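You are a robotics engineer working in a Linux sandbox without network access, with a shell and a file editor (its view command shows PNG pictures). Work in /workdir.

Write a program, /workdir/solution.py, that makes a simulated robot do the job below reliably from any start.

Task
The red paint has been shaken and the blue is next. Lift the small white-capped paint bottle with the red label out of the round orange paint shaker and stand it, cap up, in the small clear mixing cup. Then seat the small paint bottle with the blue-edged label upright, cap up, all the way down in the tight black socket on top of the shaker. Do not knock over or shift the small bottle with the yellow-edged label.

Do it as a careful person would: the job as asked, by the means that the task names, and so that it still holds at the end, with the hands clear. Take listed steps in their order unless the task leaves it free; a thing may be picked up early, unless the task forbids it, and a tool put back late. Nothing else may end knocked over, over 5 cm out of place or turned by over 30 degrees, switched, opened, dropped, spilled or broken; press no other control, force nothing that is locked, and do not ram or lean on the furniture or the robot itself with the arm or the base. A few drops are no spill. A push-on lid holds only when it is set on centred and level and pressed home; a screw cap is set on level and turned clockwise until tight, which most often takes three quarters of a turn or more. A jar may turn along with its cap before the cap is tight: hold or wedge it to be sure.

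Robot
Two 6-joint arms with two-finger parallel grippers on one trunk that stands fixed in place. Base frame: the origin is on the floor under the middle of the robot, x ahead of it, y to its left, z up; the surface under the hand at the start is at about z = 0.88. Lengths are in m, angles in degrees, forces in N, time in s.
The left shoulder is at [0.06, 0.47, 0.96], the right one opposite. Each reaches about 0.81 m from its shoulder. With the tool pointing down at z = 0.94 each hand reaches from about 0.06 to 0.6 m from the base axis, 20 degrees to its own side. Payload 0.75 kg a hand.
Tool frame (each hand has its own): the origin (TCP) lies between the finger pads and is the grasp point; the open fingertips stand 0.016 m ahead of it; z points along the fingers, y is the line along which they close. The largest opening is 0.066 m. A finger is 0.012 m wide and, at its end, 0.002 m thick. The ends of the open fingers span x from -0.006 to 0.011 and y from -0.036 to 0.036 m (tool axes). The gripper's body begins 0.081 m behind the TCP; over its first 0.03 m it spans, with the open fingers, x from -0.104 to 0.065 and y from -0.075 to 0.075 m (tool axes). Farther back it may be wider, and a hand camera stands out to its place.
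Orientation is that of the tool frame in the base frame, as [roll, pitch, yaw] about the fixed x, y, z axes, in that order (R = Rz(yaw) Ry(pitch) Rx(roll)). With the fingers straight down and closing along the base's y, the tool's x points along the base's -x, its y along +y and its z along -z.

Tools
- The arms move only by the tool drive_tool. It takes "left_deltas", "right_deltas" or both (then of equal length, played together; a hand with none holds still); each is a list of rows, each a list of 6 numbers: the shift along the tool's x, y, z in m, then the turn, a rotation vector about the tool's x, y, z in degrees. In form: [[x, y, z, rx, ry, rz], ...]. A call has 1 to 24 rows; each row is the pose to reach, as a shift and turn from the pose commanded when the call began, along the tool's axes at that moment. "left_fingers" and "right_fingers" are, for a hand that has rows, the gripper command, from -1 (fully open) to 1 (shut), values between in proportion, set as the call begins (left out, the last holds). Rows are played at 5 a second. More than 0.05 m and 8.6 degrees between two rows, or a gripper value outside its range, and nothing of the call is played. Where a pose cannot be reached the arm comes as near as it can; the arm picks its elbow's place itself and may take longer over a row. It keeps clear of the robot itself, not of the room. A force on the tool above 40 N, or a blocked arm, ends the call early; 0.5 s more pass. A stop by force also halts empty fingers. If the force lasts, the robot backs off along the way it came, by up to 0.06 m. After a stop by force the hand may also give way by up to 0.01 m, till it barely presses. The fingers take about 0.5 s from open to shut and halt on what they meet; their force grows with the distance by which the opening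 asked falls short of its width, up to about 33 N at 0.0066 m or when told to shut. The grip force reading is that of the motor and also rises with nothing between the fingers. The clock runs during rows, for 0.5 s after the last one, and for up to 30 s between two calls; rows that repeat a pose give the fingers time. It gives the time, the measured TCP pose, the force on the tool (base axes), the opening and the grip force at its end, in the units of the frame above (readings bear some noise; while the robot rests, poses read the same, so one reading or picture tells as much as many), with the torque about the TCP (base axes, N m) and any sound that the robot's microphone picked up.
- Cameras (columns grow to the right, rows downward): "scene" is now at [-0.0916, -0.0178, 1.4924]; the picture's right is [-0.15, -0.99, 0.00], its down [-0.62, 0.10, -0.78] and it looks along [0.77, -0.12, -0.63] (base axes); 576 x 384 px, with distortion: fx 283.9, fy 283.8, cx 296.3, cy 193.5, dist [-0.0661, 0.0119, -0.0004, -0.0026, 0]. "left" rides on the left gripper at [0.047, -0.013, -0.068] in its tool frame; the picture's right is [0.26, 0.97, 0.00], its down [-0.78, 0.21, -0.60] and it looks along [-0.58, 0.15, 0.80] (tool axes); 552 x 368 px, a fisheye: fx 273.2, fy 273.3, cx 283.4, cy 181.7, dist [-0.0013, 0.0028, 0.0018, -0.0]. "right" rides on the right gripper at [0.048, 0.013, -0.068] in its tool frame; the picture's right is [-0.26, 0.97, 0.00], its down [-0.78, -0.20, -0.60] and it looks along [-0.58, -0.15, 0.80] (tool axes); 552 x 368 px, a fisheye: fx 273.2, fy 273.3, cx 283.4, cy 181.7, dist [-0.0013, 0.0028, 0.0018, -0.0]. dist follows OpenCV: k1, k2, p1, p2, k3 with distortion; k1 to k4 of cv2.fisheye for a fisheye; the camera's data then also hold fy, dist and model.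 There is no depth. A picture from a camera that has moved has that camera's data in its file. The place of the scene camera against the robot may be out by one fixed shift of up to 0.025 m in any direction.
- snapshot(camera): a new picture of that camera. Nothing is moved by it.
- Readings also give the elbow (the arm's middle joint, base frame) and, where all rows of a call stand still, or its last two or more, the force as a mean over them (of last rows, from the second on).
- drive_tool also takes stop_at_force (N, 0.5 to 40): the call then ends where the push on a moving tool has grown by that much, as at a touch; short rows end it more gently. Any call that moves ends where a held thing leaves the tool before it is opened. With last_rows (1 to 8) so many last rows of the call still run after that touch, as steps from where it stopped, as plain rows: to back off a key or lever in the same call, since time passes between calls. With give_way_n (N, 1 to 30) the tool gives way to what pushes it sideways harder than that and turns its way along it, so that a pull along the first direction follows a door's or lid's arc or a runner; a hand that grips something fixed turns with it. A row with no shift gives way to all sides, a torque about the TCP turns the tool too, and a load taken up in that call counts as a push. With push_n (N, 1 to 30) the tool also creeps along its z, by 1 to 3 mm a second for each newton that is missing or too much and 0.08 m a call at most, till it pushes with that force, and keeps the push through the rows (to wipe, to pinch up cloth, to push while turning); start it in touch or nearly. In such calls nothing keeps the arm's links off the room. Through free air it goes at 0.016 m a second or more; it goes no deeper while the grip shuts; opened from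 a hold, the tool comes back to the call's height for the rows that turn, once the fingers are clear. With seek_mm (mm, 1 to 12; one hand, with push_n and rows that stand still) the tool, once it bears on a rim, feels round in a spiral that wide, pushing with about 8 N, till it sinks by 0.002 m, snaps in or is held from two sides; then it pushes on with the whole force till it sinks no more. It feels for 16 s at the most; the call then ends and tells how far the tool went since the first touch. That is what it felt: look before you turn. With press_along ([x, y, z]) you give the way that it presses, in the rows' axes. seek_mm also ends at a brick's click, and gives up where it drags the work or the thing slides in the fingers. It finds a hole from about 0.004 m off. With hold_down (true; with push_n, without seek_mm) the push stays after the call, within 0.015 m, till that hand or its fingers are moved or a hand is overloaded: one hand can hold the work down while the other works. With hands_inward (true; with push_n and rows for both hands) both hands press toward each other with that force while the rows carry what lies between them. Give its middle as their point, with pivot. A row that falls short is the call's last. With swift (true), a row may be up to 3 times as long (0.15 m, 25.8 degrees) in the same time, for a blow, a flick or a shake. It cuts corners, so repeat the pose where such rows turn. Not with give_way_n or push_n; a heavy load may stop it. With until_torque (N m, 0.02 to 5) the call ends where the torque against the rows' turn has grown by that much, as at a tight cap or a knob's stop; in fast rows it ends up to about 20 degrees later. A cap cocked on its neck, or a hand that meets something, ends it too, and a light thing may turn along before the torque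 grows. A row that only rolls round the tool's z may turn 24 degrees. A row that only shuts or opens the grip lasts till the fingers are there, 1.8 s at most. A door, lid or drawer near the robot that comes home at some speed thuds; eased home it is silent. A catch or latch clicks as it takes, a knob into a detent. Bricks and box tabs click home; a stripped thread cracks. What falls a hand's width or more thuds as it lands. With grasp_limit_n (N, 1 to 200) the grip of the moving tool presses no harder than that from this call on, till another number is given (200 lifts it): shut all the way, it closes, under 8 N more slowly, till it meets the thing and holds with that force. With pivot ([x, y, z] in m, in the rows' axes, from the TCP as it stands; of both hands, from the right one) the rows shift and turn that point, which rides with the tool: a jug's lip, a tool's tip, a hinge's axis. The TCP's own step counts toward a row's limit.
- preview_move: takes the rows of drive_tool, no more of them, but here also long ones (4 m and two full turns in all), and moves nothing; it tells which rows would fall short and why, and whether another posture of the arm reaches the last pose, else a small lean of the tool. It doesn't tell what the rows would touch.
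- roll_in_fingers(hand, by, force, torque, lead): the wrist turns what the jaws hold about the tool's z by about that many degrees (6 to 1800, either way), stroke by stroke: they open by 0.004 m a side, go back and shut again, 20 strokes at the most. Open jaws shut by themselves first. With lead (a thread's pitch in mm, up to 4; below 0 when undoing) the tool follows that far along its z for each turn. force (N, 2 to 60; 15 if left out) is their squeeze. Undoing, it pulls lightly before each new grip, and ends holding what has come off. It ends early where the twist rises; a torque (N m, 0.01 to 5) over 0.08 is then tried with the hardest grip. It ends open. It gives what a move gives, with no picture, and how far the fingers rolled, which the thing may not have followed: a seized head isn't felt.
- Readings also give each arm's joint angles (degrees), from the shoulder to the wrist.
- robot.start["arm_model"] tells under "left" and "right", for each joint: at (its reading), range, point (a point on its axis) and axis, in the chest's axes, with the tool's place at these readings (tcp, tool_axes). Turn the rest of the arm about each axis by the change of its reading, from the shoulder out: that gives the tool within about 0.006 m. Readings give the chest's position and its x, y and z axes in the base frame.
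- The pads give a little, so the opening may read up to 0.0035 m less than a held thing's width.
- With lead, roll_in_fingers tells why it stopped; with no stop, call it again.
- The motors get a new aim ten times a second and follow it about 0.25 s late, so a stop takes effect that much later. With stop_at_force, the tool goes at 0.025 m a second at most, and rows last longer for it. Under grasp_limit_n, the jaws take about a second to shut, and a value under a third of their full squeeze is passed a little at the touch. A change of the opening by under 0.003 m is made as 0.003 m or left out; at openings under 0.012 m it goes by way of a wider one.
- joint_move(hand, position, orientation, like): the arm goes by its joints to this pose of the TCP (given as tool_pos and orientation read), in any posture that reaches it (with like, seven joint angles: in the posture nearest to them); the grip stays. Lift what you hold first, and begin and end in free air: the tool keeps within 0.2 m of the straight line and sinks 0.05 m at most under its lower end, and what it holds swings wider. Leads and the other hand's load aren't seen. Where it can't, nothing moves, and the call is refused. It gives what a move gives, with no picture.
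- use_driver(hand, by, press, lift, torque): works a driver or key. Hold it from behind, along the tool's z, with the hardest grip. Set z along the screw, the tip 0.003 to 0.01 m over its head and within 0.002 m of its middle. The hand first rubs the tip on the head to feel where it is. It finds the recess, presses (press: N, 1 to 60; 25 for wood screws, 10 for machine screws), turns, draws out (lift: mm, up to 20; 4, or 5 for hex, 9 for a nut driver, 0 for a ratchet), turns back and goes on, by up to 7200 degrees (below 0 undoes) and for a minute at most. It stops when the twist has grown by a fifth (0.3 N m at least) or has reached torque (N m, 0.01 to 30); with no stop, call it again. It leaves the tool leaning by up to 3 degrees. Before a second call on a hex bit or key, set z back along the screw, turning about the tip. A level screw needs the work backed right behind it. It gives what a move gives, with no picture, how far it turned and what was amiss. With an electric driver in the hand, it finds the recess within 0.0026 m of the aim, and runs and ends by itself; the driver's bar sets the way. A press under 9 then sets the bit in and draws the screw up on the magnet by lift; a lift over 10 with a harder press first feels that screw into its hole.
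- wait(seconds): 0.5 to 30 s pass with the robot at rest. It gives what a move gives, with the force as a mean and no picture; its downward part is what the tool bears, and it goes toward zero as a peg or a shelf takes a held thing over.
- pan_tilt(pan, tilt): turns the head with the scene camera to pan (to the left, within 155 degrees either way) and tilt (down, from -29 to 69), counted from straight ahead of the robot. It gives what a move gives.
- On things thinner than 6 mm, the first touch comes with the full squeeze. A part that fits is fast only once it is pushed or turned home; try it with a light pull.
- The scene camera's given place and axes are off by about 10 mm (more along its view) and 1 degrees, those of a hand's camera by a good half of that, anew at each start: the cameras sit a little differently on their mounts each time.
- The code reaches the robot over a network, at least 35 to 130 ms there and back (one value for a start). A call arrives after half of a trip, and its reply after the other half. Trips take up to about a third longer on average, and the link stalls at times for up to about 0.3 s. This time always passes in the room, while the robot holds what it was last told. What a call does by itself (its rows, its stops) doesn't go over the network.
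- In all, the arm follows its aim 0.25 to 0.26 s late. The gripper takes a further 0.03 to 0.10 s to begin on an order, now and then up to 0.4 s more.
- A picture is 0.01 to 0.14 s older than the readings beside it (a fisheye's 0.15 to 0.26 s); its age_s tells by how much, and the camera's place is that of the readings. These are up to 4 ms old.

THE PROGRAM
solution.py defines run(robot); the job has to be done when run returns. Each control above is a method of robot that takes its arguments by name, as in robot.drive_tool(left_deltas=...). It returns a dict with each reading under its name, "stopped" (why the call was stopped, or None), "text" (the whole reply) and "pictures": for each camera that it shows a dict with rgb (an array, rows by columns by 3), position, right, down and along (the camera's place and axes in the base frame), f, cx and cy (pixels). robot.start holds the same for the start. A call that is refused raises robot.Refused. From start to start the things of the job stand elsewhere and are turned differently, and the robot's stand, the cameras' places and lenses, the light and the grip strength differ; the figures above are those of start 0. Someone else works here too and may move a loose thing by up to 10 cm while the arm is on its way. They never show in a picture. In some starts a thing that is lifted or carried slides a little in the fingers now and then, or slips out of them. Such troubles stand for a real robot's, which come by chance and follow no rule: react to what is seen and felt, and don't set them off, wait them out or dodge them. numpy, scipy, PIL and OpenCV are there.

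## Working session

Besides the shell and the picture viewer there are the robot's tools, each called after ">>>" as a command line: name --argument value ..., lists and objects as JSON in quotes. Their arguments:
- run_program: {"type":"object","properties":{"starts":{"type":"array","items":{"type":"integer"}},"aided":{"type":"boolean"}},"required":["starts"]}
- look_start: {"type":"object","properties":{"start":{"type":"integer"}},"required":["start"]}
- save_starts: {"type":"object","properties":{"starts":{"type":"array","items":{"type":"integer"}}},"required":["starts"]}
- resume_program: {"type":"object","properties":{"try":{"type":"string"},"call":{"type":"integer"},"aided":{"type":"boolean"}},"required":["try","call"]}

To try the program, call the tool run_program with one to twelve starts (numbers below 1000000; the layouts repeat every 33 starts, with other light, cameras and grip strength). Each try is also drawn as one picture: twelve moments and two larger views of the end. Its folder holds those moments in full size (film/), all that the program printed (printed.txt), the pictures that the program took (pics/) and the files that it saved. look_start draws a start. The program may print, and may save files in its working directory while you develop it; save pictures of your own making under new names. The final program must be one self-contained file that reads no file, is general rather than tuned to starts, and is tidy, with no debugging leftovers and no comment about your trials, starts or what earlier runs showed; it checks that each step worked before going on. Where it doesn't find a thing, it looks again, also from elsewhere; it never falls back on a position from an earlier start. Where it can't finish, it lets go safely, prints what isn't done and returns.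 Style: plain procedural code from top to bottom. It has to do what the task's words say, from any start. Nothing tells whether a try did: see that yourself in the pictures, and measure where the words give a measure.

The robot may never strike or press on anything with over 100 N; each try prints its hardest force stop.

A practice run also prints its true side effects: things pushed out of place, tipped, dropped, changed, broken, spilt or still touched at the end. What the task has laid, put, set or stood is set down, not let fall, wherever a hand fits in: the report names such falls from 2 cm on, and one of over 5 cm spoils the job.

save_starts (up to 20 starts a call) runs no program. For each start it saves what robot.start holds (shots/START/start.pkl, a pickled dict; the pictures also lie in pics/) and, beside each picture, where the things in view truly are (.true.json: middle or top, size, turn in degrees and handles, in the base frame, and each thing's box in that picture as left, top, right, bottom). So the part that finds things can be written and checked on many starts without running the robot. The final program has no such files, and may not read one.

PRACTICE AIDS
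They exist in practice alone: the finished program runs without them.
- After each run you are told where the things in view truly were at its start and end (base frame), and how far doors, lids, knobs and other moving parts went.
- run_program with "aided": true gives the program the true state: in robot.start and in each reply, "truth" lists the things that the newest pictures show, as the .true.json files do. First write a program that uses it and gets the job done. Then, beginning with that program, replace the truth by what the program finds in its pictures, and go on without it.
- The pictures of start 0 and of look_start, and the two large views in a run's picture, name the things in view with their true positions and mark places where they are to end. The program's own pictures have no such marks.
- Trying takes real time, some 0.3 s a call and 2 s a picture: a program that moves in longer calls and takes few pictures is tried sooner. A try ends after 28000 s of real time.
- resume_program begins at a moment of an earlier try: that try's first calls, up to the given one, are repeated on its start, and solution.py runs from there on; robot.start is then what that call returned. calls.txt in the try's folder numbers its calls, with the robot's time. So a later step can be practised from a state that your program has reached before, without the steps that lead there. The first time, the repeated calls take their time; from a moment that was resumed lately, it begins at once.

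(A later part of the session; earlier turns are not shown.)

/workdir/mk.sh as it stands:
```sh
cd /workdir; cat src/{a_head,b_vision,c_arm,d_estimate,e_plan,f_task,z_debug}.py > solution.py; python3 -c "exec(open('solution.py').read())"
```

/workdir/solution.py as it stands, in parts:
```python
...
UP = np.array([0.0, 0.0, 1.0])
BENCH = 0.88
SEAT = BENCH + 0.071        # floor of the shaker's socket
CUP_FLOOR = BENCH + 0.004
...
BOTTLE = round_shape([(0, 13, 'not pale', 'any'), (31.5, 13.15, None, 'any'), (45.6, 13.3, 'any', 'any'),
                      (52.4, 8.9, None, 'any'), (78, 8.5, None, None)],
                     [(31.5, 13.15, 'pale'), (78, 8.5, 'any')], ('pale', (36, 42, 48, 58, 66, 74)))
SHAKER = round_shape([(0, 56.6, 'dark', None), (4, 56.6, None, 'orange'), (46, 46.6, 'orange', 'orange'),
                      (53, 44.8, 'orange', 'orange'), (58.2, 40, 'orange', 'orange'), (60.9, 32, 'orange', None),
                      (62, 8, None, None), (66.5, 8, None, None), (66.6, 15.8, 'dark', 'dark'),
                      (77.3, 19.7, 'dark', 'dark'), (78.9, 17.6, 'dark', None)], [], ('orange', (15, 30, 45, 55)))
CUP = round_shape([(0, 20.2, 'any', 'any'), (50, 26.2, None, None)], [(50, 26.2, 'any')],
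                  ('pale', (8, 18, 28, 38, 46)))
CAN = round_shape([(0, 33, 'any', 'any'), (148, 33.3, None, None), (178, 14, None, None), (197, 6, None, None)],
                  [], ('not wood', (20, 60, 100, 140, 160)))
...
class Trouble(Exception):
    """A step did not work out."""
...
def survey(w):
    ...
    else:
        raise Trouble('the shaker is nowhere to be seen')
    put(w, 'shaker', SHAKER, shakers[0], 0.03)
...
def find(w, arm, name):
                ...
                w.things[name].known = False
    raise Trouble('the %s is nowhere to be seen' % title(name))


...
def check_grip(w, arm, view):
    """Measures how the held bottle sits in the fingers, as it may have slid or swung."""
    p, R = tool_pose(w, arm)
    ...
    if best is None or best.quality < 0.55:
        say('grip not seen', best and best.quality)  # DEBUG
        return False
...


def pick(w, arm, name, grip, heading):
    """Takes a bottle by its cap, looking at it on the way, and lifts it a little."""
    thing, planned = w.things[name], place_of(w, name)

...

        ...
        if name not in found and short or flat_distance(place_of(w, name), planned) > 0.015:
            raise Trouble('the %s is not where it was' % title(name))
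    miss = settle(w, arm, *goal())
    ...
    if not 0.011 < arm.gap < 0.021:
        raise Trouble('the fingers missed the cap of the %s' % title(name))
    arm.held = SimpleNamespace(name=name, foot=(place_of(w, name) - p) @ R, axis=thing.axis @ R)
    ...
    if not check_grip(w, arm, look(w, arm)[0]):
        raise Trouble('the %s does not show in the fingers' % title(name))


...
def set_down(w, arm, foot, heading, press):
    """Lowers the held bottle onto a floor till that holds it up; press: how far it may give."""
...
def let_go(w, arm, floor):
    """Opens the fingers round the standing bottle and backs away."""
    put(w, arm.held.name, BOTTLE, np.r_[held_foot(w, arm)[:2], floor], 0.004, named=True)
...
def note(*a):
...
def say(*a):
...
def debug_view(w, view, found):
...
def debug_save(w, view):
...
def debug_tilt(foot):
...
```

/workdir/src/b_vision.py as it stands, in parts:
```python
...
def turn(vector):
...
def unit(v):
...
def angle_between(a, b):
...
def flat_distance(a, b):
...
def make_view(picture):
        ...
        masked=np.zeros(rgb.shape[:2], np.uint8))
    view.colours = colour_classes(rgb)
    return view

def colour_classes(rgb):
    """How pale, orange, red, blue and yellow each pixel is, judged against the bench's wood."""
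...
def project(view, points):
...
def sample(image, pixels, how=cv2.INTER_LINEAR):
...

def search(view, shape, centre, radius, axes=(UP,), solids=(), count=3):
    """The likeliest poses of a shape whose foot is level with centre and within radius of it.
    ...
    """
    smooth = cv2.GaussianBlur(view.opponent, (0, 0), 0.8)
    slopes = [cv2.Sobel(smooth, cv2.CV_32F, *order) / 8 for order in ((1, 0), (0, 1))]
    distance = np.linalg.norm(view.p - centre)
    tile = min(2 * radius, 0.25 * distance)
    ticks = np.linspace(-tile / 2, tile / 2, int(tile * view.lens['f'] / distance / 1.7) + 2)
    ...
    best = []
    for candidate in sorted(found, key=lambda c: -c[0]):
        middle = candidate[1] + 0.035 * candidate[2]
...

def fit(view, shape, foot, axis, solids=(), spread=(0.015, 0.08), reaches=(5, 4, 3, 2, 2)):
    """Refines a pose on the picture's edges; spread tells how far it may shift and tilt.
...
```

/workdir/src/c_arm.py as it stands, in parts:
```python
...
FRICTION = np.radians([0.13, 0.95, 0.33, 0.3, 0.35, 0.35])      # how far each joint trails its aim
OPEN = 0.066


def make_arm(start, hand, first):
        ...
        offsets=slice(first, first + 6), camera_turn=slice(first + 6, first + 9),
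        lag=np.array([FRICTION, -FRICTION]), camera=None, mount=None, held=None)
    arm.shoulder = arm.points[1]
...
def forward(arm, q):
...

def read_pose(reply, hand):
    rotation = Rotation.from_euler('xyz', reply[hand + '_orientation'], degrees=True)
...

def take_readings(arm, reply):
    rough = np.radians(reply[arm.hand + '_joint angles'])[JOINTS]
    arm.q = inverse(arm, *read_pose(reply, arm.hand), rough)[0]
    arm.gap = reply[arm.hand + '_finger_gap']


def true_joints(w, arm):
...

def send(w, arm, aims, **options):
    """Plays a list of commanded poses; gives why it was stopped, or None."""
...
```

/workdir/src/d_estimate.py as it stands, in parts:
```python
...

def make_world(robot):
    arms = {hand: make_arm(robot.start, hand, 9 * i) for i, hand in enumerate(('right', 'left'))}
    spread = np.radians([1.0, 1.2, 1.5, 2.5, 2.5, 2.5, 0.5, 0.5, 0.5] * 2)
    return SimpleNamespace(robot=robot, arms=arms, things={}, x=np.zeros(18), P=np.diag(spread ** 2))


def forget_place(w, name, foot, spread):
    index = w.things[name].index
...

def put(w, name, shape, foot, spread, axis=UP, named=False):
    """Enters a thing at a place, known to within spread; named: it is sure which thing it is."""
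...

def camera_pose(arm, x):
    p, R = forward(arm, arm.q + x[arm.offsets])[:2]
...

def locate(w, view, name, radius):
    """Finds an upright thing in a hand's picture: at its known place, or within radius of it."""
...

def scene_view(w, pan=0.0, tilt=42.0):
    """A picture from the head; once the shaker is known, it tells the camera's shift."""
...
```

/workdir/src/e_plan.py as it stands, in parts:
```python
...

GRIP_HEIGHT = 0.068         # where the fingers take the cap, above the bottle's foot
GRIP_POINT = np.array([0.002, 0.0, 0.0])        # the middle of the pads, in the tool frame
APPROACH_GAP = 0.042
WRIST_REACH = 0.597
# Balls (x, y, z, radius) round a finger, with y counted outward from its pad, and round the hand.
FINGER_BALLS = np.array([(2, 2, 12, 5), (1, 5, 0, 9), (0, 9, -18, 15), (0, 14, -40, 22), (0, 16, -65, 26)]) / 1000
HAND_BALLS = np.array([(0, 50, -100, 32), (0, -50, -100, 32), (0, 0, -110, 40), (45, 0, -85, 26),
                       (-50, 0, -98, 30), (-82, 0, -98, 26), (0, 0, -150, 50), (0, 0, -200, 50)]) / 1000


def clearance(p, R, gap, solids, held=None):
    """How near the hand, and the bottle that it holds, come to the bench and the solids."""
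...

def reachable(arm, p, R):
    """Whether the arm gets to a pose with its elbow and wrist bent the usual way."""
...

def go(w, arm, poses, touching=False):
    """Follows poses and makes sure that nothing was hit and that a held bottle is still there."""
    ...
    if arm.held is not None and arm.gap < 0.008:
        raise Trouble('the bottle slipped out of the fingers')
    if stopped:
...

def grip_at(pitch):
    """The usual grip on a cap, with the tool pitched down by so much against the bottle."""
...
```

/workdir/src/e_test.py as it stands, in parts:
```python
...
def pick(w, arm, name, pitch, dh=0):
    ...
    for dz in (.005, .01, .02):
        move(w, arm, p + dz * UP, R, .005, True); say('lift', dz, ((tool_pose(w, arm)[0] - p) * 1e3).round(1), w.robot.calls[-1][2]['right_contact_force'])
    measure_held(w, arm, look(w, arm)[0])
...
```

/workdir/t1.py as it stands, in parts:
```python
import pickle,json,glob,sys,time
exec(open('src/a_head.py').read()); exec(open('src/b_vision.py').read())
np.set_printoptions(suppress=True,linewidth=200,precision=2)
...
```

View /workdir/v/m.png

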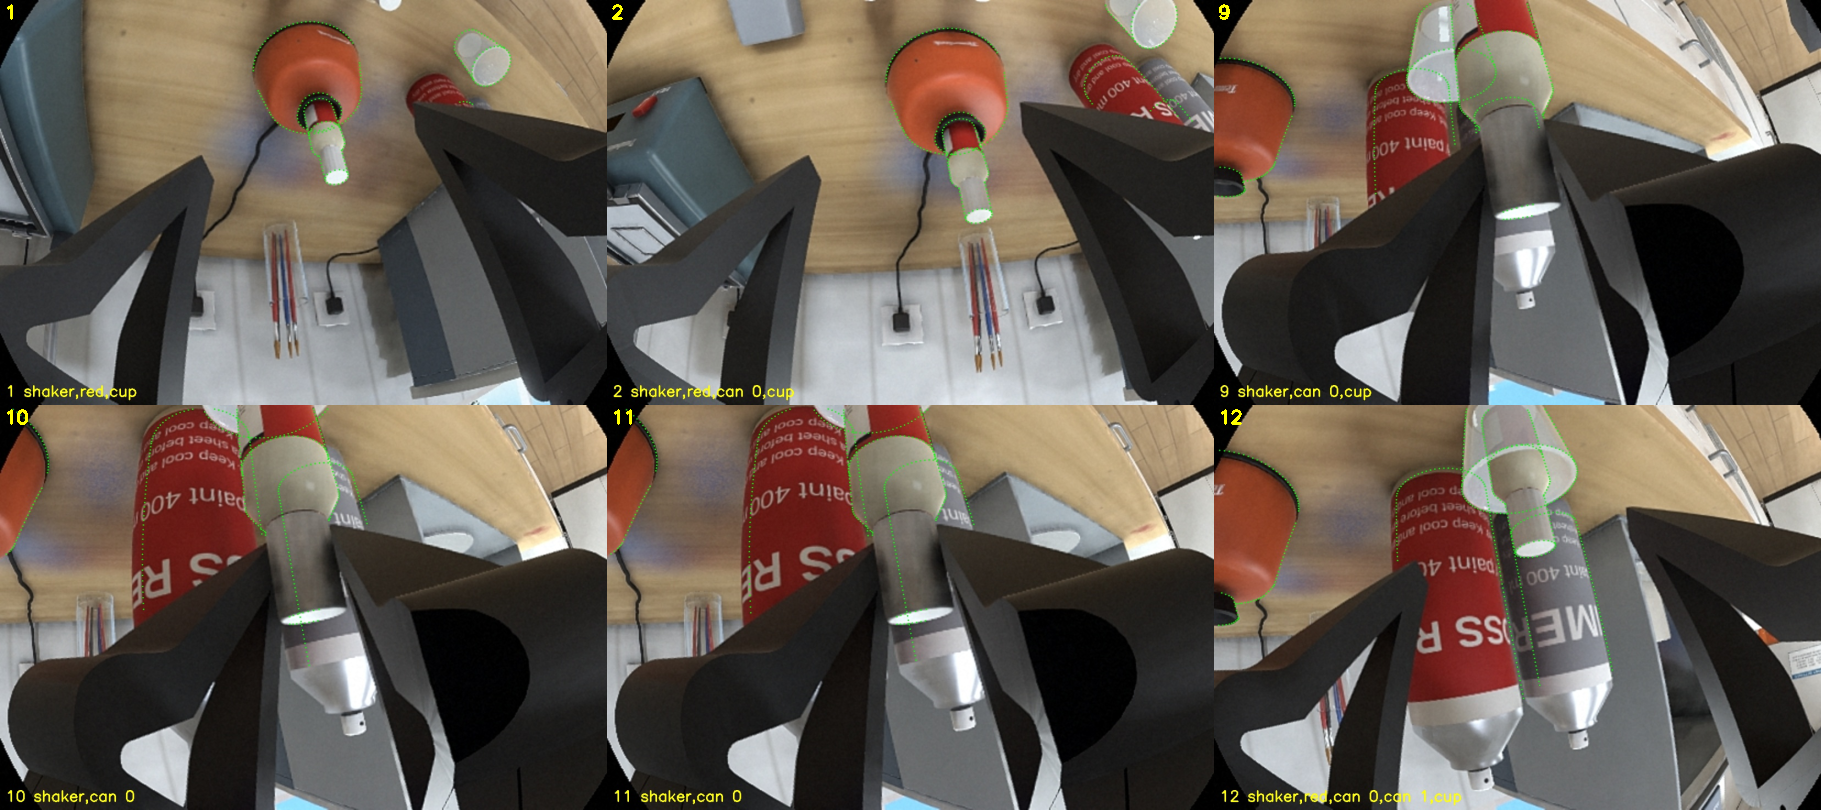

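```bash
cd /workdir && mkdir -p old && cp -r src old/src_006 && rm -f src/e_test.py && python3 - <<'E'
import re
s=open('src/b_vision.py').read()
a=s.index('def search(view'); b=s.index('def fit(view')
s=s[:a]+'''def match_scores(view, shape, foot, axis, shifts, solids):
    """How well the picture shows the shape at each shift from a pose; 1 is a perfect match."""
    scores = np.zeros(len(shifts))
    marks = surface(view, shape, foot, axis, shape.heights)
    marks = marks[~covered(marks, view.p, solids)]
    if not len(marks):
        return scores
    pixels = project(view, marks + shifts[:, None])
    seen = in_sight(view, pixels)
    colour = (sample(view.colours[shape.colour], pixels) * seen).sum(1) / np.maximum(seen.sum(1), 8)
    likely = colour > 0.35
    if not likely.any():
        return scores
    points, tangents, _ = outline(view, shape, foot, axis, 3)
    keep = np.linspace(0, len(points) - 1, min(len(points), 70)).astype(int)
    least = 0.6 * len(keep)
    keep = keep[~covered(points[keep], view.p, solids)]
    if len(keep) < 10:
        return scores
    normals = image_normals(view, points[keep], tangents[keep])[1]
    pixels = project(view, points[keep] + shifts[likely, None])
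    seen = in_sight(view, pixels)
    dx, dy = (sample(slope, pixels) for slope in view.slopes)
    across = np.linalg.norm(dx * normals[:, :1] + dy * normals[:, 1:], axis=2)
    along = np.linalg.norm(dy * normals[:, :1] - dx * normals[:, 1:], axis=2)
    edge = np.maximum(across - along, 0) / (across + along + 1.0)
    scores[likely] = 1.5 * colour[likely] * (edge * seen).sum(1) / np.maximum(seen.sum(1), least)
    return scores


def search(view, shape, centre, radius, axes=(UP,), solids=(), count=3):
    """The likeliest poses of a shape whose foot is level with centre and within radius of it.

    Gives (score, foot, axis), best first.
    """
    distance = np.linalg.norm(view.p - centre)
    tile = min(2 * radius, 0.25 * distance)
    ticks = np.linspace(-tile / 2, tile / 2, int(tile * view.lens['f'] / distance / 1.7) + 2)
    shifts = np.stack(np.meshgrid(ticks, ticks, [0.0]), -1).reshape(-1, 3)
    tiles = int(np.ceil(2 * radius / tile - 1e-6))
    offsets = (np.arange(tiles) - (tiles - 1) / 2) * tile
    found, best = [], []
    for middle in centre + np.stack(np.meshgrid(offsets, offsets, [0.0]), -1).reshape(-1, 3):
        if flat_distance(middle, centre) < radius + tile / 2:
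            for axis in axes:
                scores = match_scores(view, shape, middle, axis, shifts, solids)
                found += [(scores[i], middle + shifts[i], axis) for i in np.argsort(-scores)[:40] if scores[i] > 0.25]
    for score, foot, axis in sorted(found, key=lambda candidate: -candidate[0]):
        if len(best) < count and all(flat_distance(foot + 0.035 * axis, f + 0.035 * a) > 0.02 for _, f, a in best):
            best.append((score, foot, axis))
    return best


'''+s[b:]
s=s.replace('''    view.colours = colour_classes(rgb)
''','''    smooth = cv2.GaussianBlur(view.opponent, (0, 0), 0.8)
    view.slopes = [cv2.Sobel(smooth, cv2.CV_32F, *order) / 8 for order in ((1, 0), (0, 1))]
    view.colours = colour_classes(rgb)
''')
open('src/b_vision.py','w').write(s)

s=open('src/c_arm.py').read()
s=s.replace('''OPEN = 0.066
''','''UPPER_ARM, FOREARM, HAND = 0.3059, 0.3, 0.2
CROOK = np.radians(11.31)                               # the upper arm's lean at a reading of zero
OPEN = 0.066
''')
s=s.replace("camera=None, mount=None, held=None)","camera=None, mount=None, held=None, looks=0)")
s=s.replace('''def read_pose(''','''def posture(arm, p, R):
    """The joint angles that reach a pose with the elbow up and the wrist well bent, or None."""
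    wrist = p - HAND * R[:, 2] - arm.shoulder
    span = np.linalg.norm(wrist)
    if span > UPPER_ARM + FOREARM - 0.009 or np.hypot(wrist[0], wrist[1]) < 0.12:
        return None
    yaw, lean = np.arctan2(wrist[1], wrist[0]), np.arccos(wrist[2] / span)
    upper = lean - np.arccos((UPPER_ARM ** 2 + span ** 2 - FOREARM ** 2) / (2 * UPPER_ARM * span)) - CROOK
    fore = lean + np.arccos((FOREARM ** 2 + span ** 2 - UPPER_ARM ** 2) / (2 * FOREARM * span))
    local = (turn(yaw * UP) @ turn([0, fore, 0])).T @ R
    q = np.array([yaw, upper, fore - upper, np.arctan2(local[1, 2], local[0, 2]),
                  np.arccos(np.clip(local[2, 2], -1, 1)), np.arctan2(local[2, 1], -local[2, 0])])
    within = (q > arm.limits[0] + 0.1).all() and (q < arm.limits[1] - 0.1).all()
    return q if within and q[4] > 0.2 and abs(q[3]) < 2.2 else None


def read_pose(''')
s=s.replace('''    take_readings(arm, reply)
    arm.aim = read_pose(reply, arm.hand) if reply['stopped'] else aims[-1]
    return reply['stopped']
''','''    take_readings(arm, reply)
    arm.aim = aims[-1]
    if reply['stopped']:
        command_present_pose(w, arm, reply)
    return reply['stopped']
''')
s=s.replace('''def send(w, arm''','''def command_present_pose(w, arm, reply):
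    """Makes the pose of a reply the commanded one, from which the next rows count."""
    arm.aim = read_pose(reply, arm.hand)
    try:
        take_readings(arm, w.robot.joint_move(
            hand=arm.hand, position=reply[arm.hand + '_tool_pos'],
            orientation=reply[arm.hand + '_orientation'], like=reply[arm.hand + '_joint angles']))
    except w.robot.Refused:
        pass


def send(w, arm''')
open('src/c_arm.py','w').write(s)

s=open('src/d_estimate.py').read()
a=s.index('def put(w'); b=s.index('def camera_pose')
s=s[:a]+'''def put(w, name, shape, foot, spread, axis=None):
    """Enters a thing at a place, known to within spread: standing flat, or loose with an axis of its own."""
    if name not in w.things:
        w.things[name] = SimpleNamespace(shape=shape, index=slice(len(w.x), len(w.x) + 2))
        w.x, w.P = np.pad(w.x, (0, 2)), np.pad(w.P, (0, 2))
    thing = w.things[name]
    thing.z, thing.standing, thing.axis = foot[2], axis is None, UP if axis is None else axis
    w.x[thing.index] = foot[:2]
    w.P[thing.index, :] = w.P[:, thing.index] = 0
    w.P[thing.index, thing.index] = spread ** 2 * np.eye(2)


def place_of(w, name):
    return np.r_[w.x[w.things[name].index], w.things[name].z]


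def solids_but(w, *names):
    """The things as (shape, foot, axis), without those named."""
    return [(thing.shape, place_of(w, name), thing.axis) for name, thing in w.things.items() if name not in names]


'''+s[b:]
a=s.index('def forget_place'); b=s.index('def put(w')
s=s[:a]+s[b:]
s=s.replace("return SimpleNamespace(robot=robot, arms=arms, things={}, x=np.zeros(18), P=np.diag(spread ** 2))",
"return SimpleNamespace(robot=robot, arms=arms, things={}, x=np.zeros(18), P=np.diag(spread ** 2),\n                           spot=None, overview=None, set_down=set())")
a=s.index('def locate(w'); b=s.index('def scene_view')
s=s[:a]+'''def blockers(w, arm, name):
    """What may hide a thing from a hand's camera; the cup is clear and only blurs what is in it."""
    inside = 'cup' in w.things and flat_distance(place_of(w, 'cup'), place_of(w, name)) < 0.02
    return solids_but(w, name, None if inside else 'cup') + held_solids(w, arm)


def sightings(w, view, name, radius, solids):
    """Good fits of a thing in a hand's picture: at its known pose, then at the likeliest ones round it."""
    thing, expected, arm = w.things[name], place_of(w, name), view.arm
    doubt = np.sqrt(w.P[thing.index, thing.index].trace())
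    doubt += 0.3 * np.sqrt(w.P[arm.offsets, arm.offsets].trace()) * np.linalg.norm(expected - view.p)
    if doubt < 0.03 and not radius:
        seen = fit(view, thing.shape, expected, thing.axis, solids)
        note('direct', name, seen and (round(seen.quality, 2), round(seen.seen, 2)))  # DEBUG
        if seen and seen.quality > 0.8:
            yield seen
    axes = [thing.axis] if thing.axis[2] > 0.5 else [turn(a * UP) @ thing.axis for a in (-0.24, -0.12, 0, 0.12, 0.24)]
    for score, foot, axis in search(view, thing.shape, expected, max(np.clip(doubt, 0.008, 0.06), radius), axes, solids):
        seen = fit(view, thing.shape, foot, axis, solids) if score > 0.3 else None
        note('cand', name, radius, 'score %.2f' % score, foot.round(3), seen and round(seen.quality, 2), seen and thing.shape is BOTTLE and label_colour(view, seen.foot, seen.axis, solids))  # DEBUG
        if seen and seen.quality > 0.6:
            yield seen


def accept(w, view, name, seen):
    """Takes a fit into the estimate: of a thing that is where it was, was moved, or is loose."""
    thing, was = w.things[name], place_of(w, name)
    if thing.standing and absorb(w, view, name, seen):
        return True
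    if seen.quality < 0.7 or seen.seen < 0.4:
        return False
    if not thing.standing:
        put(w, name, thing.shape, seen.foot, 0.002, seen.axis)
        return True
    before = w.x.copy(), w.P.copy()
    put(w, name, thing.shape, np.r_[seen.foot[:2], thing.z], 0.03)
    if not absorb(w, view, name, seen):
        w.x, w.P = before
        return False
    say('MOVED', name, ((place_of(w, name) - was) * 1e3).round())  # DEBUG
    for other in w.things:
        if other != name and flat_distance(place_of(w, other), was) < 0.015 and w.things[other].z > thing.z:
            w.x[w.things[other].index] += (place_of(w, name) - was)[:2]
    return True


def locate(w, view, name, radius=0.0):
    """Finds a thing at its known place or within radius of it; a bottle takes its label's name.

    Gives the name in a list, or an empty list.
    """
    solids = blockers(w, view.arm, name)
    for seen in sightings(w, view, name, radius, solids):
        colour = label_colour(view, seen.foot, seen.axis, solids) if w.things[name].shape is BOTTLE else name
        if name.startswith('bottle') or colour == name or not (colour or radius):
            if accept(w, view, name, seen):
                w.things[colour or name] = w.things.pop(name)
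                return [colour or name]
    return []


def look(w, arm, wanted=None):
    """Takes a picture and updates the things in it; gives the view and their names.

    The wanted thing, and any that should be in plain sight and isn't, is looked for as far
    off as someone may have moved it.
    """
    view = hand_view(w, arm)
    if view is None:
        return None, []
    debug_save(w, view)  # DEBUG
    found, missed = [], []
    for name in sorted(w.things, key=lambda n: (not w.things[n].standing, n != 'shaker')):
        names = locate(w, view, name)
        found += names
        missed += [] if names else [name]
    for name in missed:
        thing = w.things[name]
        if name not in found and name in MOVABLE and thing.standing and thing.z == BENCH:
            if name == wanted or share_in_sight(view, thing.shape, place_of(w, name), UP, blockers(w, arm, name)) > 0.6:
                found += locate(w, view, name, 0.13)
    arm.looks += 'shaker' in found
    debug_view(w, view, found)  # DEBUG
    return view, found


'''+s[b:]
s=s.replace('''
def make_world(robot):''','''
MOVABLE = ('shaker', 'cup', 'red', 'blue', 'yellow')


def make_world(robot):''')
open('src/d_estimate.py','w').write(s)

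s=open('src/e_plan.py').read()
a=s.index('def reachable'); b=s.index('def go(w')
s=s[:a]+'''def joint_path(arm, stops):
    """The tool's poses on the way through some postures, each joint turning evenly."""
    poses = []
    for a, b in zip(stops, stops[1:]):
        count = int(np.linalg.norm((b - a) * [0.5, 0.5, 0.4, 0.25, 0.25, 0.2]) / 0.027) + 1
        poses += [forward(arm, q)[:2] for q in np.linspace(a, b, count + 1)[1:]]
    return poses


def travel(w, arm, p, R):
    """Goes to a pose by the shortest way that keeps clear, if need be raised or drawn back."""
    start, solids = tool_pose(w, arm), solids_but(w)
    first, last = (clearance(*pose, arm.gap, solids, arm.held) - 0.002 for pose in (start, (p, R)))
    ways = [(0.0, [])]
    for back in (0, 0.04, 0.08, 0.13):
        for rise in (0, 0.02, 0.04, 0.07, 0.11):
            shift = np.array([-back, 0, rise])
            a, b = start[0] + shift, p + shift
            for places in ([(a, start[1])], [(b, R)], [(a, start[1]), (b, R)]) if back or rise else ():
                corners = [start[0]] + [place for place, _ in places] + [p]
                ways.append((np.linalg.norm(np.diff(corners, axis=0), axis=1).sum(), places))
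    best, least = None, 0.018
    for _, places in sorted(ways, key=lambda way: way[0]):
        stops = [true_joints(w, arm)] + [posture(arm, *pose) for pose in places + [(p, R)]]
        if all(q is not None for q in stops):
            poses, lack = joint_path(arm, stops), 0.0
            for place, rotation in poses:
                wanted = min(MARGIN, first + 0.3 * np.linalg.norm(place - start[0]), last + 0.3 * np.linalg.norm(place - p))
                room = clearance(place, rotation, arm.gap, solids, arm.held)
                lack = max(lack, wanted - room + (room < min(0.002, first, last)))
                if lack > least:
                    break
            if lack < least:
                best, least = poses, lack
            if lack == 0:
                break
    if best is None:
        raise Trouble('no free way for the %s arm' % arm.hand)
    note('travel', arm.hand, p.round(3), 'lack %.3f' % least, len(best))  # DEBUG
    go(w, arm, best[:-1] + [(p, R)])


'''+s[b:]
a=s.index('def grip_at'); 
s=s[:a]+'''def grip_at(pitch, lying=False):
    """The grip on a cap with the tool pitched against the bottle; of a lying one, nearer the fingertips."""
    axis = UP @ tool_rotation(0, pitch)
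    point = np.array([0.002, 0.0, 0.006 * lying])
    return SimpleNamespace(foot=point - (0.0585 + 0.011 * np.sin(pitch)) * axis, axis=axis)


def best_heading(w, arm, grip, foot, rise, ignore, axis=UP):
    """The cheapest heading to take or leave a bottle at a foot and lift it by rise: (cost, heading)."""
    solids, best = solids_but(w, *ignore), (np.inf, None)
    ahead = heading_to(arm, foot) if axis[2] > 0.5 else np.arctan2(axis[1], axis[0])
    for swing in np.radians([0, -10, 10, -20, 20, -30, 30, -45, 45, -60, 60]):
        p, R = hand_pose(grip, foot, ahead + swing, axis)
        places = [p, p + rise * UP, p - 0.035 * R[:, 2], p - 0.07 * R[:, 2]]
        if (swing / 0.7) ** 2 < best[0] and all(posture(arm, place, R) is not None for place in places):
            room = min(clearance(place, R, APPROACH_GAP, solids) for place in places)
            cost = 6 * max(0, 1 - room / MARGIN) ** 2 + (swing / 0.7) ** 2
            if room > 0.002 and cost < best[0]:
                best = cost, ahead + swing
    return best


def site_foot(w, site):
    """Where the foot of a bottle is to stand: in the cup, in the shaker, or on a free spot."""
    return np.r_[(w.spot if site == 'spot' else place_of(w, site))[:2], SITES[site].floor]


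def plan_transfer(w, arm, name, foot, axis, site):
    """How an arm best takes a bottle from a pose to a site: (cost, grip, heading to take it from)."""
    best, lying = (np.inf, None, None), axis[2] < 0.5
    for pitch in np.radians(np.arange(40, 14, -5) if lying else np.arange(70, 29, -2.5)):
        grip, cost = grip_at(pitch, lying), ((pitch - np.radians(62)) / 0.3) ** 2
        if cost < best[0]:
            cost += best_heading(w, arm, grip, site_foot(w, site), SITES[site].stages[0], (name, site))[0]
        if cost < best[0]:
            here, heading = best_heading(w, arm, grip, foot, LIFT, (name,), axis)
            if cost + here < best[0]:
                best = cost + here, grip, heading
    say('plan', arm.hand, name, site, 'cost %.1f' % best[0], best[1] and (float(np.degrees(np.arcsin(-best[1].axis[2])).round()), float(np.degrees(best[2] - heading_to(arm, foot)).round())))  # DEBUG
    return best


def free_spots(w, near, *ignore):
    """Bare places on the bench among the things and clear of them, those nearest to a point first."""
    places = np.array([foot for _, foot, _ in solids_but(w)])
    xs = np.arange(places[:, 0].min(), places[:, 0].max(), 0.02)
    ys = np.arange(places[:, 1].min() - 0.12, places[:, 1].max(), 0.02)
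    spots = np.stack(np.meshgrid(xs, ys, [BENCH]), -1).reshape(-1, 3)
    for shape, foot, axis in solids_but(w, *ignore):
        for point in (foot, foot + 0.07 * axis):
            spots = spots[np.linalg.norm((spots - point)[:, :2], axis=1) > shape.profile[:, 1].max() + 0.045]
    patch = np.stack(np.meshgrid(*[np.linspace(-0.025, 0.025, 7)] * 2, [0.0]), -1).reshape(-1, 3)
    clutter = sample(w.overview.colours['not wood'], project(w.overview, spots[:, None] + patch)).mean(1)
    return sorted(spots[clutter < 0.15], key=lambda spot: flat_distance(spot, near))


def viewpoint(w, arm, point, distance, swing=0.0, pitch=70):
    """A free pose from which the hand's camera has a point in the open part of its picture, or None."""
    solids = solids_but(w)
    for more in (0, 0.03, 0.06, 0.10, 0.15):
        for steepness in range(pitch, 34, -7):
            R = tool_rotation(heading_to(arm, point) + swing, np.radians(steepness))
            p = point + R @ [0.008, 0, -distance - more]
            if posture(arm, p, R) is not None and clearance(p, R, OPEN, solids) > 0.035:
                return p, R
    return None


def park(w, arm):
    """Draws an empty hand back to its own side, pointing down."""
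    side = np.sign(arm.shoulder[1])
    p, R = tool_pose(w, arm)[0], tool_rotation(0, np.pi / 2)
    if side * p[1] < 0.36:
        travel(w, arm, np.array([0.24, side * max(side * p[1], 0.12), 1.15]), R)
    if not 0.36 <= side * p[1] < 0.5 or p[2] < 1.1:
        travel(w, arm, np.array([0.25, side * 0.41, 1.15]), R)


'''
s=s.replace('''GRIP_HEIGHT = 0.068         # where the fingers take the cap, above the bottle's foot
GRIP_POINT = np.array([0.002, 0.0, 0.0])        # the middle of the pads, in the tool frame
APPROACH_GAP = 0.042
WRIST_REACH = 0.597
''','''APPROACH_GAP = 0.042
MARGIN = 0.026              # room kept round the hand and its bottle
LIFT = 0.038
# Where a bottle can be left: the floor, the heights over it at which the hand stops to look,
# and how far the floor gives under a press.
SITES = {'cup': SimpleNamespace(floor=CUP_FLOOR, stages=(0.074, 0.05, 0.02), give=0.0),
         'shaker': SimpleNamespace(floor=SEAT, stages=(0.037, 0.014), give=0.003),
         'spot': SimpleNamespace(floor=BENCH, stages=(0.03, 0.01), give=0.0)}
''')
open('src/e_plan.py','w').write(s)
E
cat > src/f_task.py <<'E'
# ---------------------------------------------------------------- finding things

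WORK_AREA = np.array([0.45, 0.0, BENCH])
LYING = [np.array([np.cos(a), np.sin(a), 0.0]) for a in np.linspace(0, 2 * np.pi, 32, endpoint=False)]
LEANING = [UP] + [unit(UP + lean * aside) for lean in (0.14, 0.3) for aside in LYING[::4]]


def title(name):
    return name if name in ('cup', 'shaker') else name + ' bottle'


def survey(w):
    """Finds the shaker and the things round it with the head's camera, then with the right hand's."""
    arm = w.arms['right']
    w.things.clear()
    for pan, tilt in ((0, 42), (-20, 48), (20, 48), (0, 30)):
        view = scene_view(w, pan, tilt)
        shakers = [foot for score, foot, _ in search(view, SHAKER, WORK_AREA, 0.45, count=1) if score > 0.5]
        if shakers:
            break
        park(w, arm)
    else:
        raise Trouble('the shaker is nowhere to be seen')
    put(w, 'shaker', SHAKER, shakers[0], 0.03)
    put(w, 'red', BOTTLE, np.r_[shakers[0][:2], SEAT], 0.03)
    for i, (score, foot, _) in enumerate(search(view, CAN, shakers[0], 0.35, solids=solids_but(w), count=4)):
        seen = fit(view, CAN, foot, UP, solids_but(w)) if score > 0.45 else None
        if seen and seen.quality > 0.5 and is_vacant(w, foot, 0.06):
            put(w, 'can %d' % i, CAN, foot, 0.03)
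    enter_candidates(w, view, 'cup', shakers[0], 0.4)
    enter_candidates(w, view, 'blue', shakers[0], 0.3)
    get_bearings(w, arm)
    view.p = view.p + place_of(w, 'shaker') - shakers[0]
    w.overview = view


def is_vacant(w, point, distance):
    return all(flat_distance(point, foot + 0.035 * axis) > distance for _, foot, axis in solids_but(w))


def enter_candidates(w, view, name, centre, radius, lying=False):
    """Enters what looks like the cup, or like bottles that aren't known yet, for a closer look."""
    solids, centre = solids_but(w, 'cup'), np.r_[centre[:2], BENCH]
    if name == 'cup':
        for score, foot, _ in search(view, CUP, centre, radius, solids=solids, count=1):
            put(w, 'cup', CUP, foot, 0.03)
        return
    found = search(view, BOTTLE, centre, radius, solids=solids, count=4)
    if lying:
        found += search(view, BOTTLE, centre + 0.013 * UP, radius, LYING, solids, count=4)
    for score, foot, axis in sorted(found, key=lambda candidate: -candidate[0]):
        note('candidate', round(score, 2), foot.round(3), axis.round(2))  # DEBUG
        if score > 0.55 and is_vacant(w, foot + 0.035 * axis, 0.028):
            put(w, 'bottle %d' % len(w.x), BOTTLE, foot, 0.03, None if axis[2] else axis)


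def get_bearings(w, arm):
    """Clears the other arm away, and calibrates this one on the things if that is still to do."""
    for other in w.arms.values():
        if other is not arm:
            park(w, other)
    middle = np.mean([place_of(w, name) for name in w.things if not name.startswith('can')], axis=0)
    for distance, swing, pitch in ((0.24, 0.0, 84), (0.2, -0.45, 70), (0.2, 0.35, 63), (0.28, 0, 70)):
        pose = viewpoint(w, arm, middle + 0.03 * UP, distance, swing, pitch) if arm.looks < 2 else None
        if pose is not None:
            travel(w, arm, *pose)
            look(w, arm, 'shaker')
    if not arm.looks:
        raise Trouble('the %s camera does not show the shaker' % arm.hand)


def inspect(w, arm, name, swing=0.0, distance=0.15):
    """Looks at a thing with an empty hand's camera; gives the names of the things found."""
    pose = viewpoint(w, arm, place_of(w, name) + 0.035 * w.things[name].axis, distance, swing)
    if pose is None:
        return []
    travel(w, arm, *pose)
    return look(w, arm, name)[1]


def confirm(w, arm, name):
    """Looks for a thing at its last place and among the unnamed bottles; drops what isn't there."""
    for key in [name] + [key for key in w.things if key.startswith('bottle') and name not in ('cup', 'shaker')]:
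        for swing in (0.0, -0.55, 0.55):
            if key in w.things and name in inspect(w, arm, key, swing):
                return True
        if key != 'shaker':
            w.things.pop(key, None)
    return False


def find(w, arm, name):
    """Makes sure where a thing is: at its last place, or wherever the head or the hand sees it."""
    get_bearings(w, arm)
    if confirm(w, arm, name):
        return
    if name == 'shaker':
        return survey(w)
    centre = place_of(w, 'shaker')
    for pan, tilt in ((0, 45), (-25, 55), (25, 55)):
        park(w, arm)
        enter_candidates(w, scene_view(w, pan, tilt), name, centre, 0.45, lying=True)
        if confirm(w, arm, name) or not pan and name != 'cup' and find_fallen_in(w, arm, name):
            return
    for shift in ((-0.1, 0.1, 0), (-0.1, -0.1, 0), (0.04, 0.08, 0), (0.04, -0.1, 0)):
        pose = viewpoint(w, arm, centre + shift, 0.24, 0.0, 84)
        if pose is not None:
            travel(w, arm, *pose)
            view = look(w, arm)[0]
            if view is not None:
                enter_candidates(w, view, name, centre + shift, 0.15, lying=True)
            if confirm(w, arm, name):
                return
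    raise Trouble('the %s is nowhere to be seen' % title(name))


def find_fallen_in(w, arm, name):
    """Looks whether a bottle has landed in the cup or in the socket."""
    for site in ('cup', 'shaker'):
        if site in w.things and site in inspect(w, arm, site):
            view = look(w, arm)[0]
            for score, foot, axis in search(view, BOTTLE, site_foot(w, site), 0.01, LEANING, solids_but(w), 1):
                put(w, 'bottle fallen', BOTTLE, foot, 0.002, axis)
                if name in locate(w, view, 'bottle fallen'):
                    return True
                w.things.pop('bottle fallen', None)
    return False


# ---------------------------------------------------------------- handling a bottle

def check_grip(w, arm, view):
    """Measures how the held bottle sits in the fingers, as it may have slid or swung."""
    p, R = tool_pose(w, arm)
    held = arm.held
    solids = [solid for solid in solids_but(w) if solid[0] is SHAKER and held_foot(w, arm)[2] < SEAT + 0.007]

    def refine(foot, axis):
        return fit(view, BOTTLE, foot, axis, solids, (0.004, 0.06), (6, 4, 3, 2, 2))

    fits = [refine(p + R @ held.foot, R @ held.axis)]
    if fits[0] is None or fits[0].quality < 0.8:
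        slides = np.stack(np.meshgrid(np.arange(-18, 18, 0.6), np.arange(-10, 10, 0.6)), -1).reshape(-1, 2) / 1000
        guesses = []
        for swing in np.arange(-0.48, 0.5, 0.06):
            axis = R @ turn([0, swing, 0]) @ held.axis
            foot, shifts = p + R @ [0.002, 0, 0] - 0.075 * axis, slides @ [axis, np.cross(axis, R[:, 1])]
            scores = match_scores(view, BOTTLE, foot, axis, shifts, solids)
            guesses.append((scores.max(), foot + shifts[scores.argmax()], axis))
        fits += [refine(foot, axis) for _, foot, axis in sorted(guesses, key=lambda guess: -guess[0])[:4]]
    merits = [seen.quality + 0.05 * (i == 0) if seen else 0 for i, seen in enumerate(fits)]
    if max(merits) < 0.6:
        say('grip not seen', merits)  # DEBUG
        return False
    best = fits[np.argmax(merits)]
    say('held', ((best.foot - p) @ R * 1e3).round(1), 'd', (((best.foot - p) @ R - held.foot) * 1e3).round(1), np.degrees(np.arcsin([-(best.axis @ R)[2], (best.axis @ R)[1]])).round(1), 'q', np.round(merits, 2), 'world', best.foot.round(4), np.degrees(best.axis[:2]).round(1), debug_tilt(best.foot))  # DEBUG
    held.foot, held.axis = (best.foot - p) @ R, best.axis @ R
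    return True


def held_foot(w, arm):
    return held_solids(w, arm)[0][1]


def look_holding(w, arm, wanted=None):
    """Looks at the things and at the bottle in the fingers; gives the view and the things found."""
    for _ in range(2):
        view, found = look(w, arm, wanted)
        if arm.gap < 0.008:
            raise Trouble('the bottle slipped out of the fingers')
        if check_grip(w, arm, view):
            return view, found
    raise Trouble('the %s does not show in the fingers' % title(arm.held.name))


def pick(w, arm, name, grip, heading):
    """Takes a bottle by its cap, looking at it on the way, and lifts it a little."""
    planned = place_of(w, name)

    def goal(short=0.0):
        p, R = hand_pose(grip, place_of(w, name), heading, w.things[name].axis)
        return p - short * R[:, 2], R

    for short in (0.07, 0.035, 0.0):
        if short == 0.07:
            travel(w, arm, *goal(short))
            set_fingers(w, arm, APPROACH_GAP)
        else:
            go_straight(w, arm, *goal(short), 0.012)
        found = look(w, arm, name)[1]
        if name not in found and short or flat_distance(place_of(w, name), planned) > 0.015:
            raise Trouble('the %s is not where it was' % title(name))
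    miss = settle(w, arm, *goal())
    p, R = tool_pose(w, arm)
    set_fingers(w, arm, 0.024)
    set_fingers(w, arm, 0.0)
    say('pick', name, 'miss', (miss * 1e3).round(1), 'gap', arm.gap, 'shifted', ((tool_pose(w, arm)[0] - p) * 1e3).round(1))  # DEBUG
    if not 0.011 < arm.gap < 0.021:
        raise Trouble('the fingers missed the cap of the %s' % title(name))
    arm.held = SimpleNamespace(name=name, foot=(place_of(w, name) - p) @ R, axis=w.things[name].axis @ R)
    del w.things[name]
    w.set_down.discard(name)
    p, R = tool_pose(w, arm)
    go_straight(w, arm, p + LIFT * UP, R, 0.008, touching=True)


def lookouts(w, arm, view, site, heading):
    """Free poses from which the cup or the shaker shows beside the held bottle, the best first."""
    shape, solids, foot = w.things[site].shape, solids_but(w), site_foot(w, site)
    ahead, aside = np.array([[np.cos(heading), np.sin(heading), 0], [-np.sin(heading), np.cos(heading), 0]])
    trial, rated = SimpleNamespace(**vars(view)), []
    for rise in (SITES[site].stages[0], 0.055, 0.03):
        for back in (0.03, 0.06, 0.09, 0.12):
            for side in (0.045, 0.0, -0.045):
                p, R = hand_pose(arm.held, foot + rise * UP - back * ahead + side * aside, heading)
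                if posture(arm, p, R) is not None:
                    trial.p, trial.R = p + R @ arm.mount[0], R @ arm.mount[1]
                    bottle = BOTTLE, p + R @ arm.held.foot, UP
                    share = share_in_sight(trial, shape, place_of(w, site), UP, solids_but(w, site) + [bottle])
                    room = clearance(p, R, arm.gap, solids, arm.held)
                    if room > 0.012:
                        rated.append((min(share, 0.85) + 30 * min(room, MARGIN) - 2 * back - overhang(w, bottle[1]), p, R))
    return [(p, R) for _, p, R in sorted(rated, key=lambda entry: -entry[0])]


def overhang(w, foot):
    """A penalty for holding a bottle over another one, or nearer to the bench's edge than any thing stands."""
    nearest = min(place[0] for _, place, _ in solids_but(w))
    others = [flat_distance(foot, place) for shape, place, _ in solids_but(w) if shape is BOTTLE]
    return 5 * max(0.0, nearest - foot[0]) + 10 * max(0.0, 0.05 - min(others, default=1.0))


def heading_at(w, arm, site):
    heading = best_heading(w, arm, arm.held, site_foot(w, site), SITES[site].stages[0], (site,))[1]
    if heading is None:
        raise Trouble('the %s arm does not reach the %s with this grip' % (arm.hand, site))
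    return heading


def sight(w, arm, site):
    """Carries the held bottle near to the cup or the shaker, to see whether that is still there."""
    view = look_holding(w, arm)[0]
    for attempt in range(4):
        planned, poses = place_of(w, site), lookouts(w, arm, view, site, heading_at(w, arm, site))
        if poses:
            travel(w, arm, *poses[min(3 * attempt, len(poses) - 1)])
            view, found = look_holding(w, arm, site)
            if site in found:
                if flat_distance(place_of(w, site), planned) < 0.015:
                    return
                continue
        head = scene_view(w)
        solids = solids_but(w, site) + held_solids(w, arm)
        for score, foot, _ in search(head, w.things[site].shape, planned, 0.15, solids=solids, count=1):
            say('head', site, round(score, 2), ((foot - planned) * 1e3).round())  # DEBUG
            if score > 0.65 and flat_distance(foot, planned) > 0.02:
                put(w, site, w.things[site].shape, foot, 0.015)
    raise Trouble('the %s does not show beside the bottle' % site)


def lower(w, arm, site):
    """Brings the held bottle over a site and lowers it stage by stage, correcting its aim at each."""
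    heading, planned = heading_at(w, arm, site), site_foot(w, site)

    def pose(height):
        return hand_pose(arm.held, site_foot(w, site) + height * UP, heading)

    travel(w, arm, *pose(SITES[site].stages[0]))
    for height in SITES[site].stages:
        if height != SITES[site].stages[0]:
            go_straight(w, arm, *pose(height), 0.008)
        found = look_holding(w, arm)[1]
        if flat_distance(site_foot(w, site), planned) > 0.008:
            raise Trouble('the %s has been moved' % site)
        miss = settle(w, arm, *pose(height), arm.held.foot, 0.0008 if site == 'shaker' else 0.002)
        say('stage', site, height, 'miss', (miss * 1e3).round(1), site in found)  # DEBUG
    if site != 'spot' and site not in found:
        raise Trouble('the %s does not show under the bottle' % site)
    go_straight(w, arm, *pose(0.005), 0.005)
    for depth in np.arange(-0.001, SITES[site].give + 0.0125, 0.002):
        go_straight(w, arm, *pose(-depth), 0.006, touching=True)
        above = held_foot(w, arm)[2] - SITES[site].floor
        say('down', round(depth, 3), ((held_foot(w, arm) - site_foot(w, site)) * 1e3).round(1), w.robot.calls[-1][2][arm.hand + '_contact_force'])  # DEBUG
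        if above + depth > 0.003 and depth > SITES[site].give:
            break
    look_holding(w, arm)
    if held_foot(w, arm)[2] > SITES[site].floor + 0.005:
        raise Trouble('the %s does not go right down' % title(arm.held.name))


def let_go(w, arm, site):
    """Opens the fingers round the standing bottle and backs away."""
    name, (_, foot, axis) = arm.held.name, held_solids(w, arm)[0]
    put(w, name, BOTTLE, np.r_[foot[:2], SITES[site].floor], 0.003, None if site == 'spot' else axis)
    arm.held = None
    w.set_down.add(name)
    set_fingers(w, arm, 0.024)
    back_off(w, arm)


def back_off(w, arm):
    """Draws an empty hand back along its fingers and opens it."""
    set_fingers(w, arm, 0.036)
    p, R = tool_pose(w, arm)
    if clearance(p, R, OPEN, solids_but(w)) < MARGIN:
        move(w, arm, p - 0.06 * R[:, 2], R, 0.012)
    set_fingers(w, arm, OPEN)


def put_aside(w, arm):
    """Stands the held bottle on the nearest free spot of the bench."""
    for w.spot in free_spots(w, held_foot(w, arm)):
        if best_heading(w, arm, arm.held, w.spot, LIFT, ())[0] < 3:
            lower(w, arm, 'spot')
            return let_go(w, arm, 'spot')
    raise Trouble('no free spot for the %s' % title(arm.held.name))


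# ---------------------------------------------------------------- the job

JOBS = (('red', 'cup'), ('blue', 'shaker'))


def choose_way(w, name, site):
    """Which arm takes a bottle where, and how: to its site, or first to a spot from which an arm gets there."""
    foot, axis = place_of(w, name), w.things[name].axis
    ways = [(*plan_transfer(w, arm, name, foot, axis, site), arm, site) for arm in w.arms.values()]
    best = min(ways, key=lambda way: way[0] + 2 * (way[3].hand == 'left'))
    if best[0] < 8 and axis[2] > 0.5:
        return best[1:]
    for w.spot in free_spots(w, foot if axis[2] < 0.5 else (foot + site_foot(w, site)) / 2, name)[:60:3]:
        if min(plan_transfer(w, arm, name, w.spot, UP, site)[0] for arm in w.arms.values()) < 5:
            for arm in w.arms.values():
                cost, grip, heading = plan_transfer(w, arm, name, foot, axis, 'spot')
                if cost < (5 if axis[2] > 0.5 else 20):
                    return grip, heading, arm, 'spot'
    if best[1] is None:
        raise Trouble('no arm can take the %s to the %s' % (title(name), site))
    return best[1:]


def transfer(w, name, site):
    """Takes a bottle to its site, or a step of the way there."""
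    arm = next((arm for arm in w.arms.values() if arm.held), None)
    if arm is None:
        find(w, w.arms['right'], site)
        find(w, w.arms['right'], name)
        grip, heading, arm, site = choose_way(w, name, site)
        get_bearings(w, arm)
        pick(w, arm, name, grip, heading)
    if site == 'spot':
        look_holding(w, arm)
    else:
        sight(w, arm, site)
    lower(w, arm, site)
    let_go(w, arm, site)


def is_placed(w, name, site):
    """Looks from two sides whether a bottle that was set down stands upright, right down in its site."""
    if name not in w.set_down or name not in w.things or w.things[name].z < SITES[site].floor - 0.02:
        return False
    if site not in w.things or flat_distance(place_of(w, name), place_of(w, site)) > 0.025:
        return False
    arm = min(w.arms.values(), key=lambda arm: flat_distance(tool_pose(w, arm)[0], place_of(w, name)))
    feet, axes = [], []
    for swing in (0.4, -0.4, 0.0):
        if len(feet) < 2 and {name, site} <= set(inspect(w, arm, name, swing, 0.12)):
            foot, ray = place_of(w, name), place_of(w, name) - camera_pose(arm, w.x)[0]
            off = site_foot(w, site) - foot
            feet.append(foot + ray * (off[:2] @ ray[:2]) / (ray[:2] @ ray[:2]) * (site == 'shaker'))
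            axes.append(w.things[name].axis)
            say('verify', name, ((foot - site_foot(w, site)) * 1e3).round(1), ((feet[-1] - site_foot(w, site)) * 1e3).round(1), np.degrees(axes[-1][:2]).round(1), debug_tilt(foot))  # DEBUG
    if not feet:
        return False
    off, tilt = np.mean(feet, axis=0) - site_foot(w, site), np.degrees(angle_between(np.mean(axes, axis=0), UP))
    if site == 'cup':
        return np.hypot(off[0], off[1]) < 0.013 and tilt < 7
    return np.hypot(off[0], off[1]) < 0.004 and off[2] < 0.0025 and tilt < 3.5


def recover(w, give_up):
    """Brings the hands back to a safe state after a step went wrong; a held bottle stays held at first."""
    for arm in w.arms.values():
        relax(w, arm)
        if arm.held and arm.gap < 0.008:
            arm.held = None
            w.robot.wait(seconds=2)
        if arm.held:
            p, R = tool_pose(w, arm)
            if clearance(p, R, arm.gap, solids_but(w), arm.held) < 0.02:
                go_straight(w, arm, p + (0.075 if held_foot(w, arm)[2] < BENCH + 0.06 else 0.035) * UP, R, 0.01)
            if give_up:
                put_aside(w, arm)
        elif arm.gap < OPEN - 0.004:
            back_off(w, arm)


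def run(robot):
    w = make_world(robot)
    for arm in w.arms.values():
        command_present_pose(w, arm, robot.start)
    left_to_do, setbacks, failed = list(JOBS), 0, 0
    while left_to_do and setbacks < 12:
        try:
            if failed:
                recover(w, give_up=failed > 1)
            if w.overview is None:
                for arm in w.arms.values():
                    if arm.hand == 'left' or tool_pose(w, arm)[0][1] < -0.5:
                        park(w, arm)
                survey(w)
            if is_placed(w, *left_to_do[0]):
                left_to_do.pop(0)
            else:
                setbacks += 1
                transfer(w, *left_to_do[0])
            failed = 0
        except Trouble as trouble:
            say('TROUBLE', trouble)  # DEBUG
            print('Setback:', trouble)
            setbacks, failed = setbacks + 1, failed + 1
    try:
        recover(w, give_up=True)
        for arm in w.arms.values():
            park(w, arm)
    except Trouble as trouble:
        print('Setback:', trouble)
    for name, site in left_to_do:
        print('Not done: the %s is not in the %s.' % (title(name), site))
E
bash mk.sh && export OMP_NUM_THREADS=1 OPENBLAS_NUM_THREADS=1 && python3 - <<'E'
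exec(open('solution.py').read())
import pickle
st,calls=pickle.load(open('runs/006_start3/calls.pkl','rb'))
class R: start=st
w=make_world(R)
for h,arm in w.arms.items():
    print(np.degrees(arm.q).round(2), np.degrees(posture(arm,*read_pose(st,h))).round(2))
    for k in range(4):
        q=np.radians([30,30,70,0,60,0])+np.random.randn(6)*[.4,.2,.2,.7,.3,1]
        r=posture(arm,*forward(arm,q)[:2]); print(None if r is None else np.degrees(r-q).round(2))
E
```

```text
[5.9910e+01 1.5080e+01 5.5080e+01 5.0000e-02 1.1046e+02 5.9780e+01] [5.9920e+01 1.5000e+01 5.5100e+01 1.0000e-02 1.1048e+02 5.9820e+01]
[-0.01 -0.15  0.17  0.06 -0.07 -0.02]
[ 0.01 -0.13  0.11  0.01 -0.04  0.04]
[ 0.01 -0.12  0.1  -0.05 -0.01  0.08]
[-0.01 -0.12  0.11 -0.   -0.04  0.03]
[6.0740e+01 2.5620e+01 3.8540e+01 1.0000e-02 1.1654e+02 6.0590e+01] [-6.0750e+01  2.5560e+01  3.8530e+01  4.0000e-02  1.1658e+02 -6.0630e+01]
[-6.853e+01 -1.400e-01  1.500e-01  1.006e+01 -5.000e-02 -6.501e+01]
[-7.423e+01 -1.300e-01  1.400e-01  6.367e+01 -4.000e-02  7.630e+01]
[-3.1410e+01 -1.3000e-01  1.5000e-01  9.8050e+01 -3.0000e-02  1.0777e+02]
None
```

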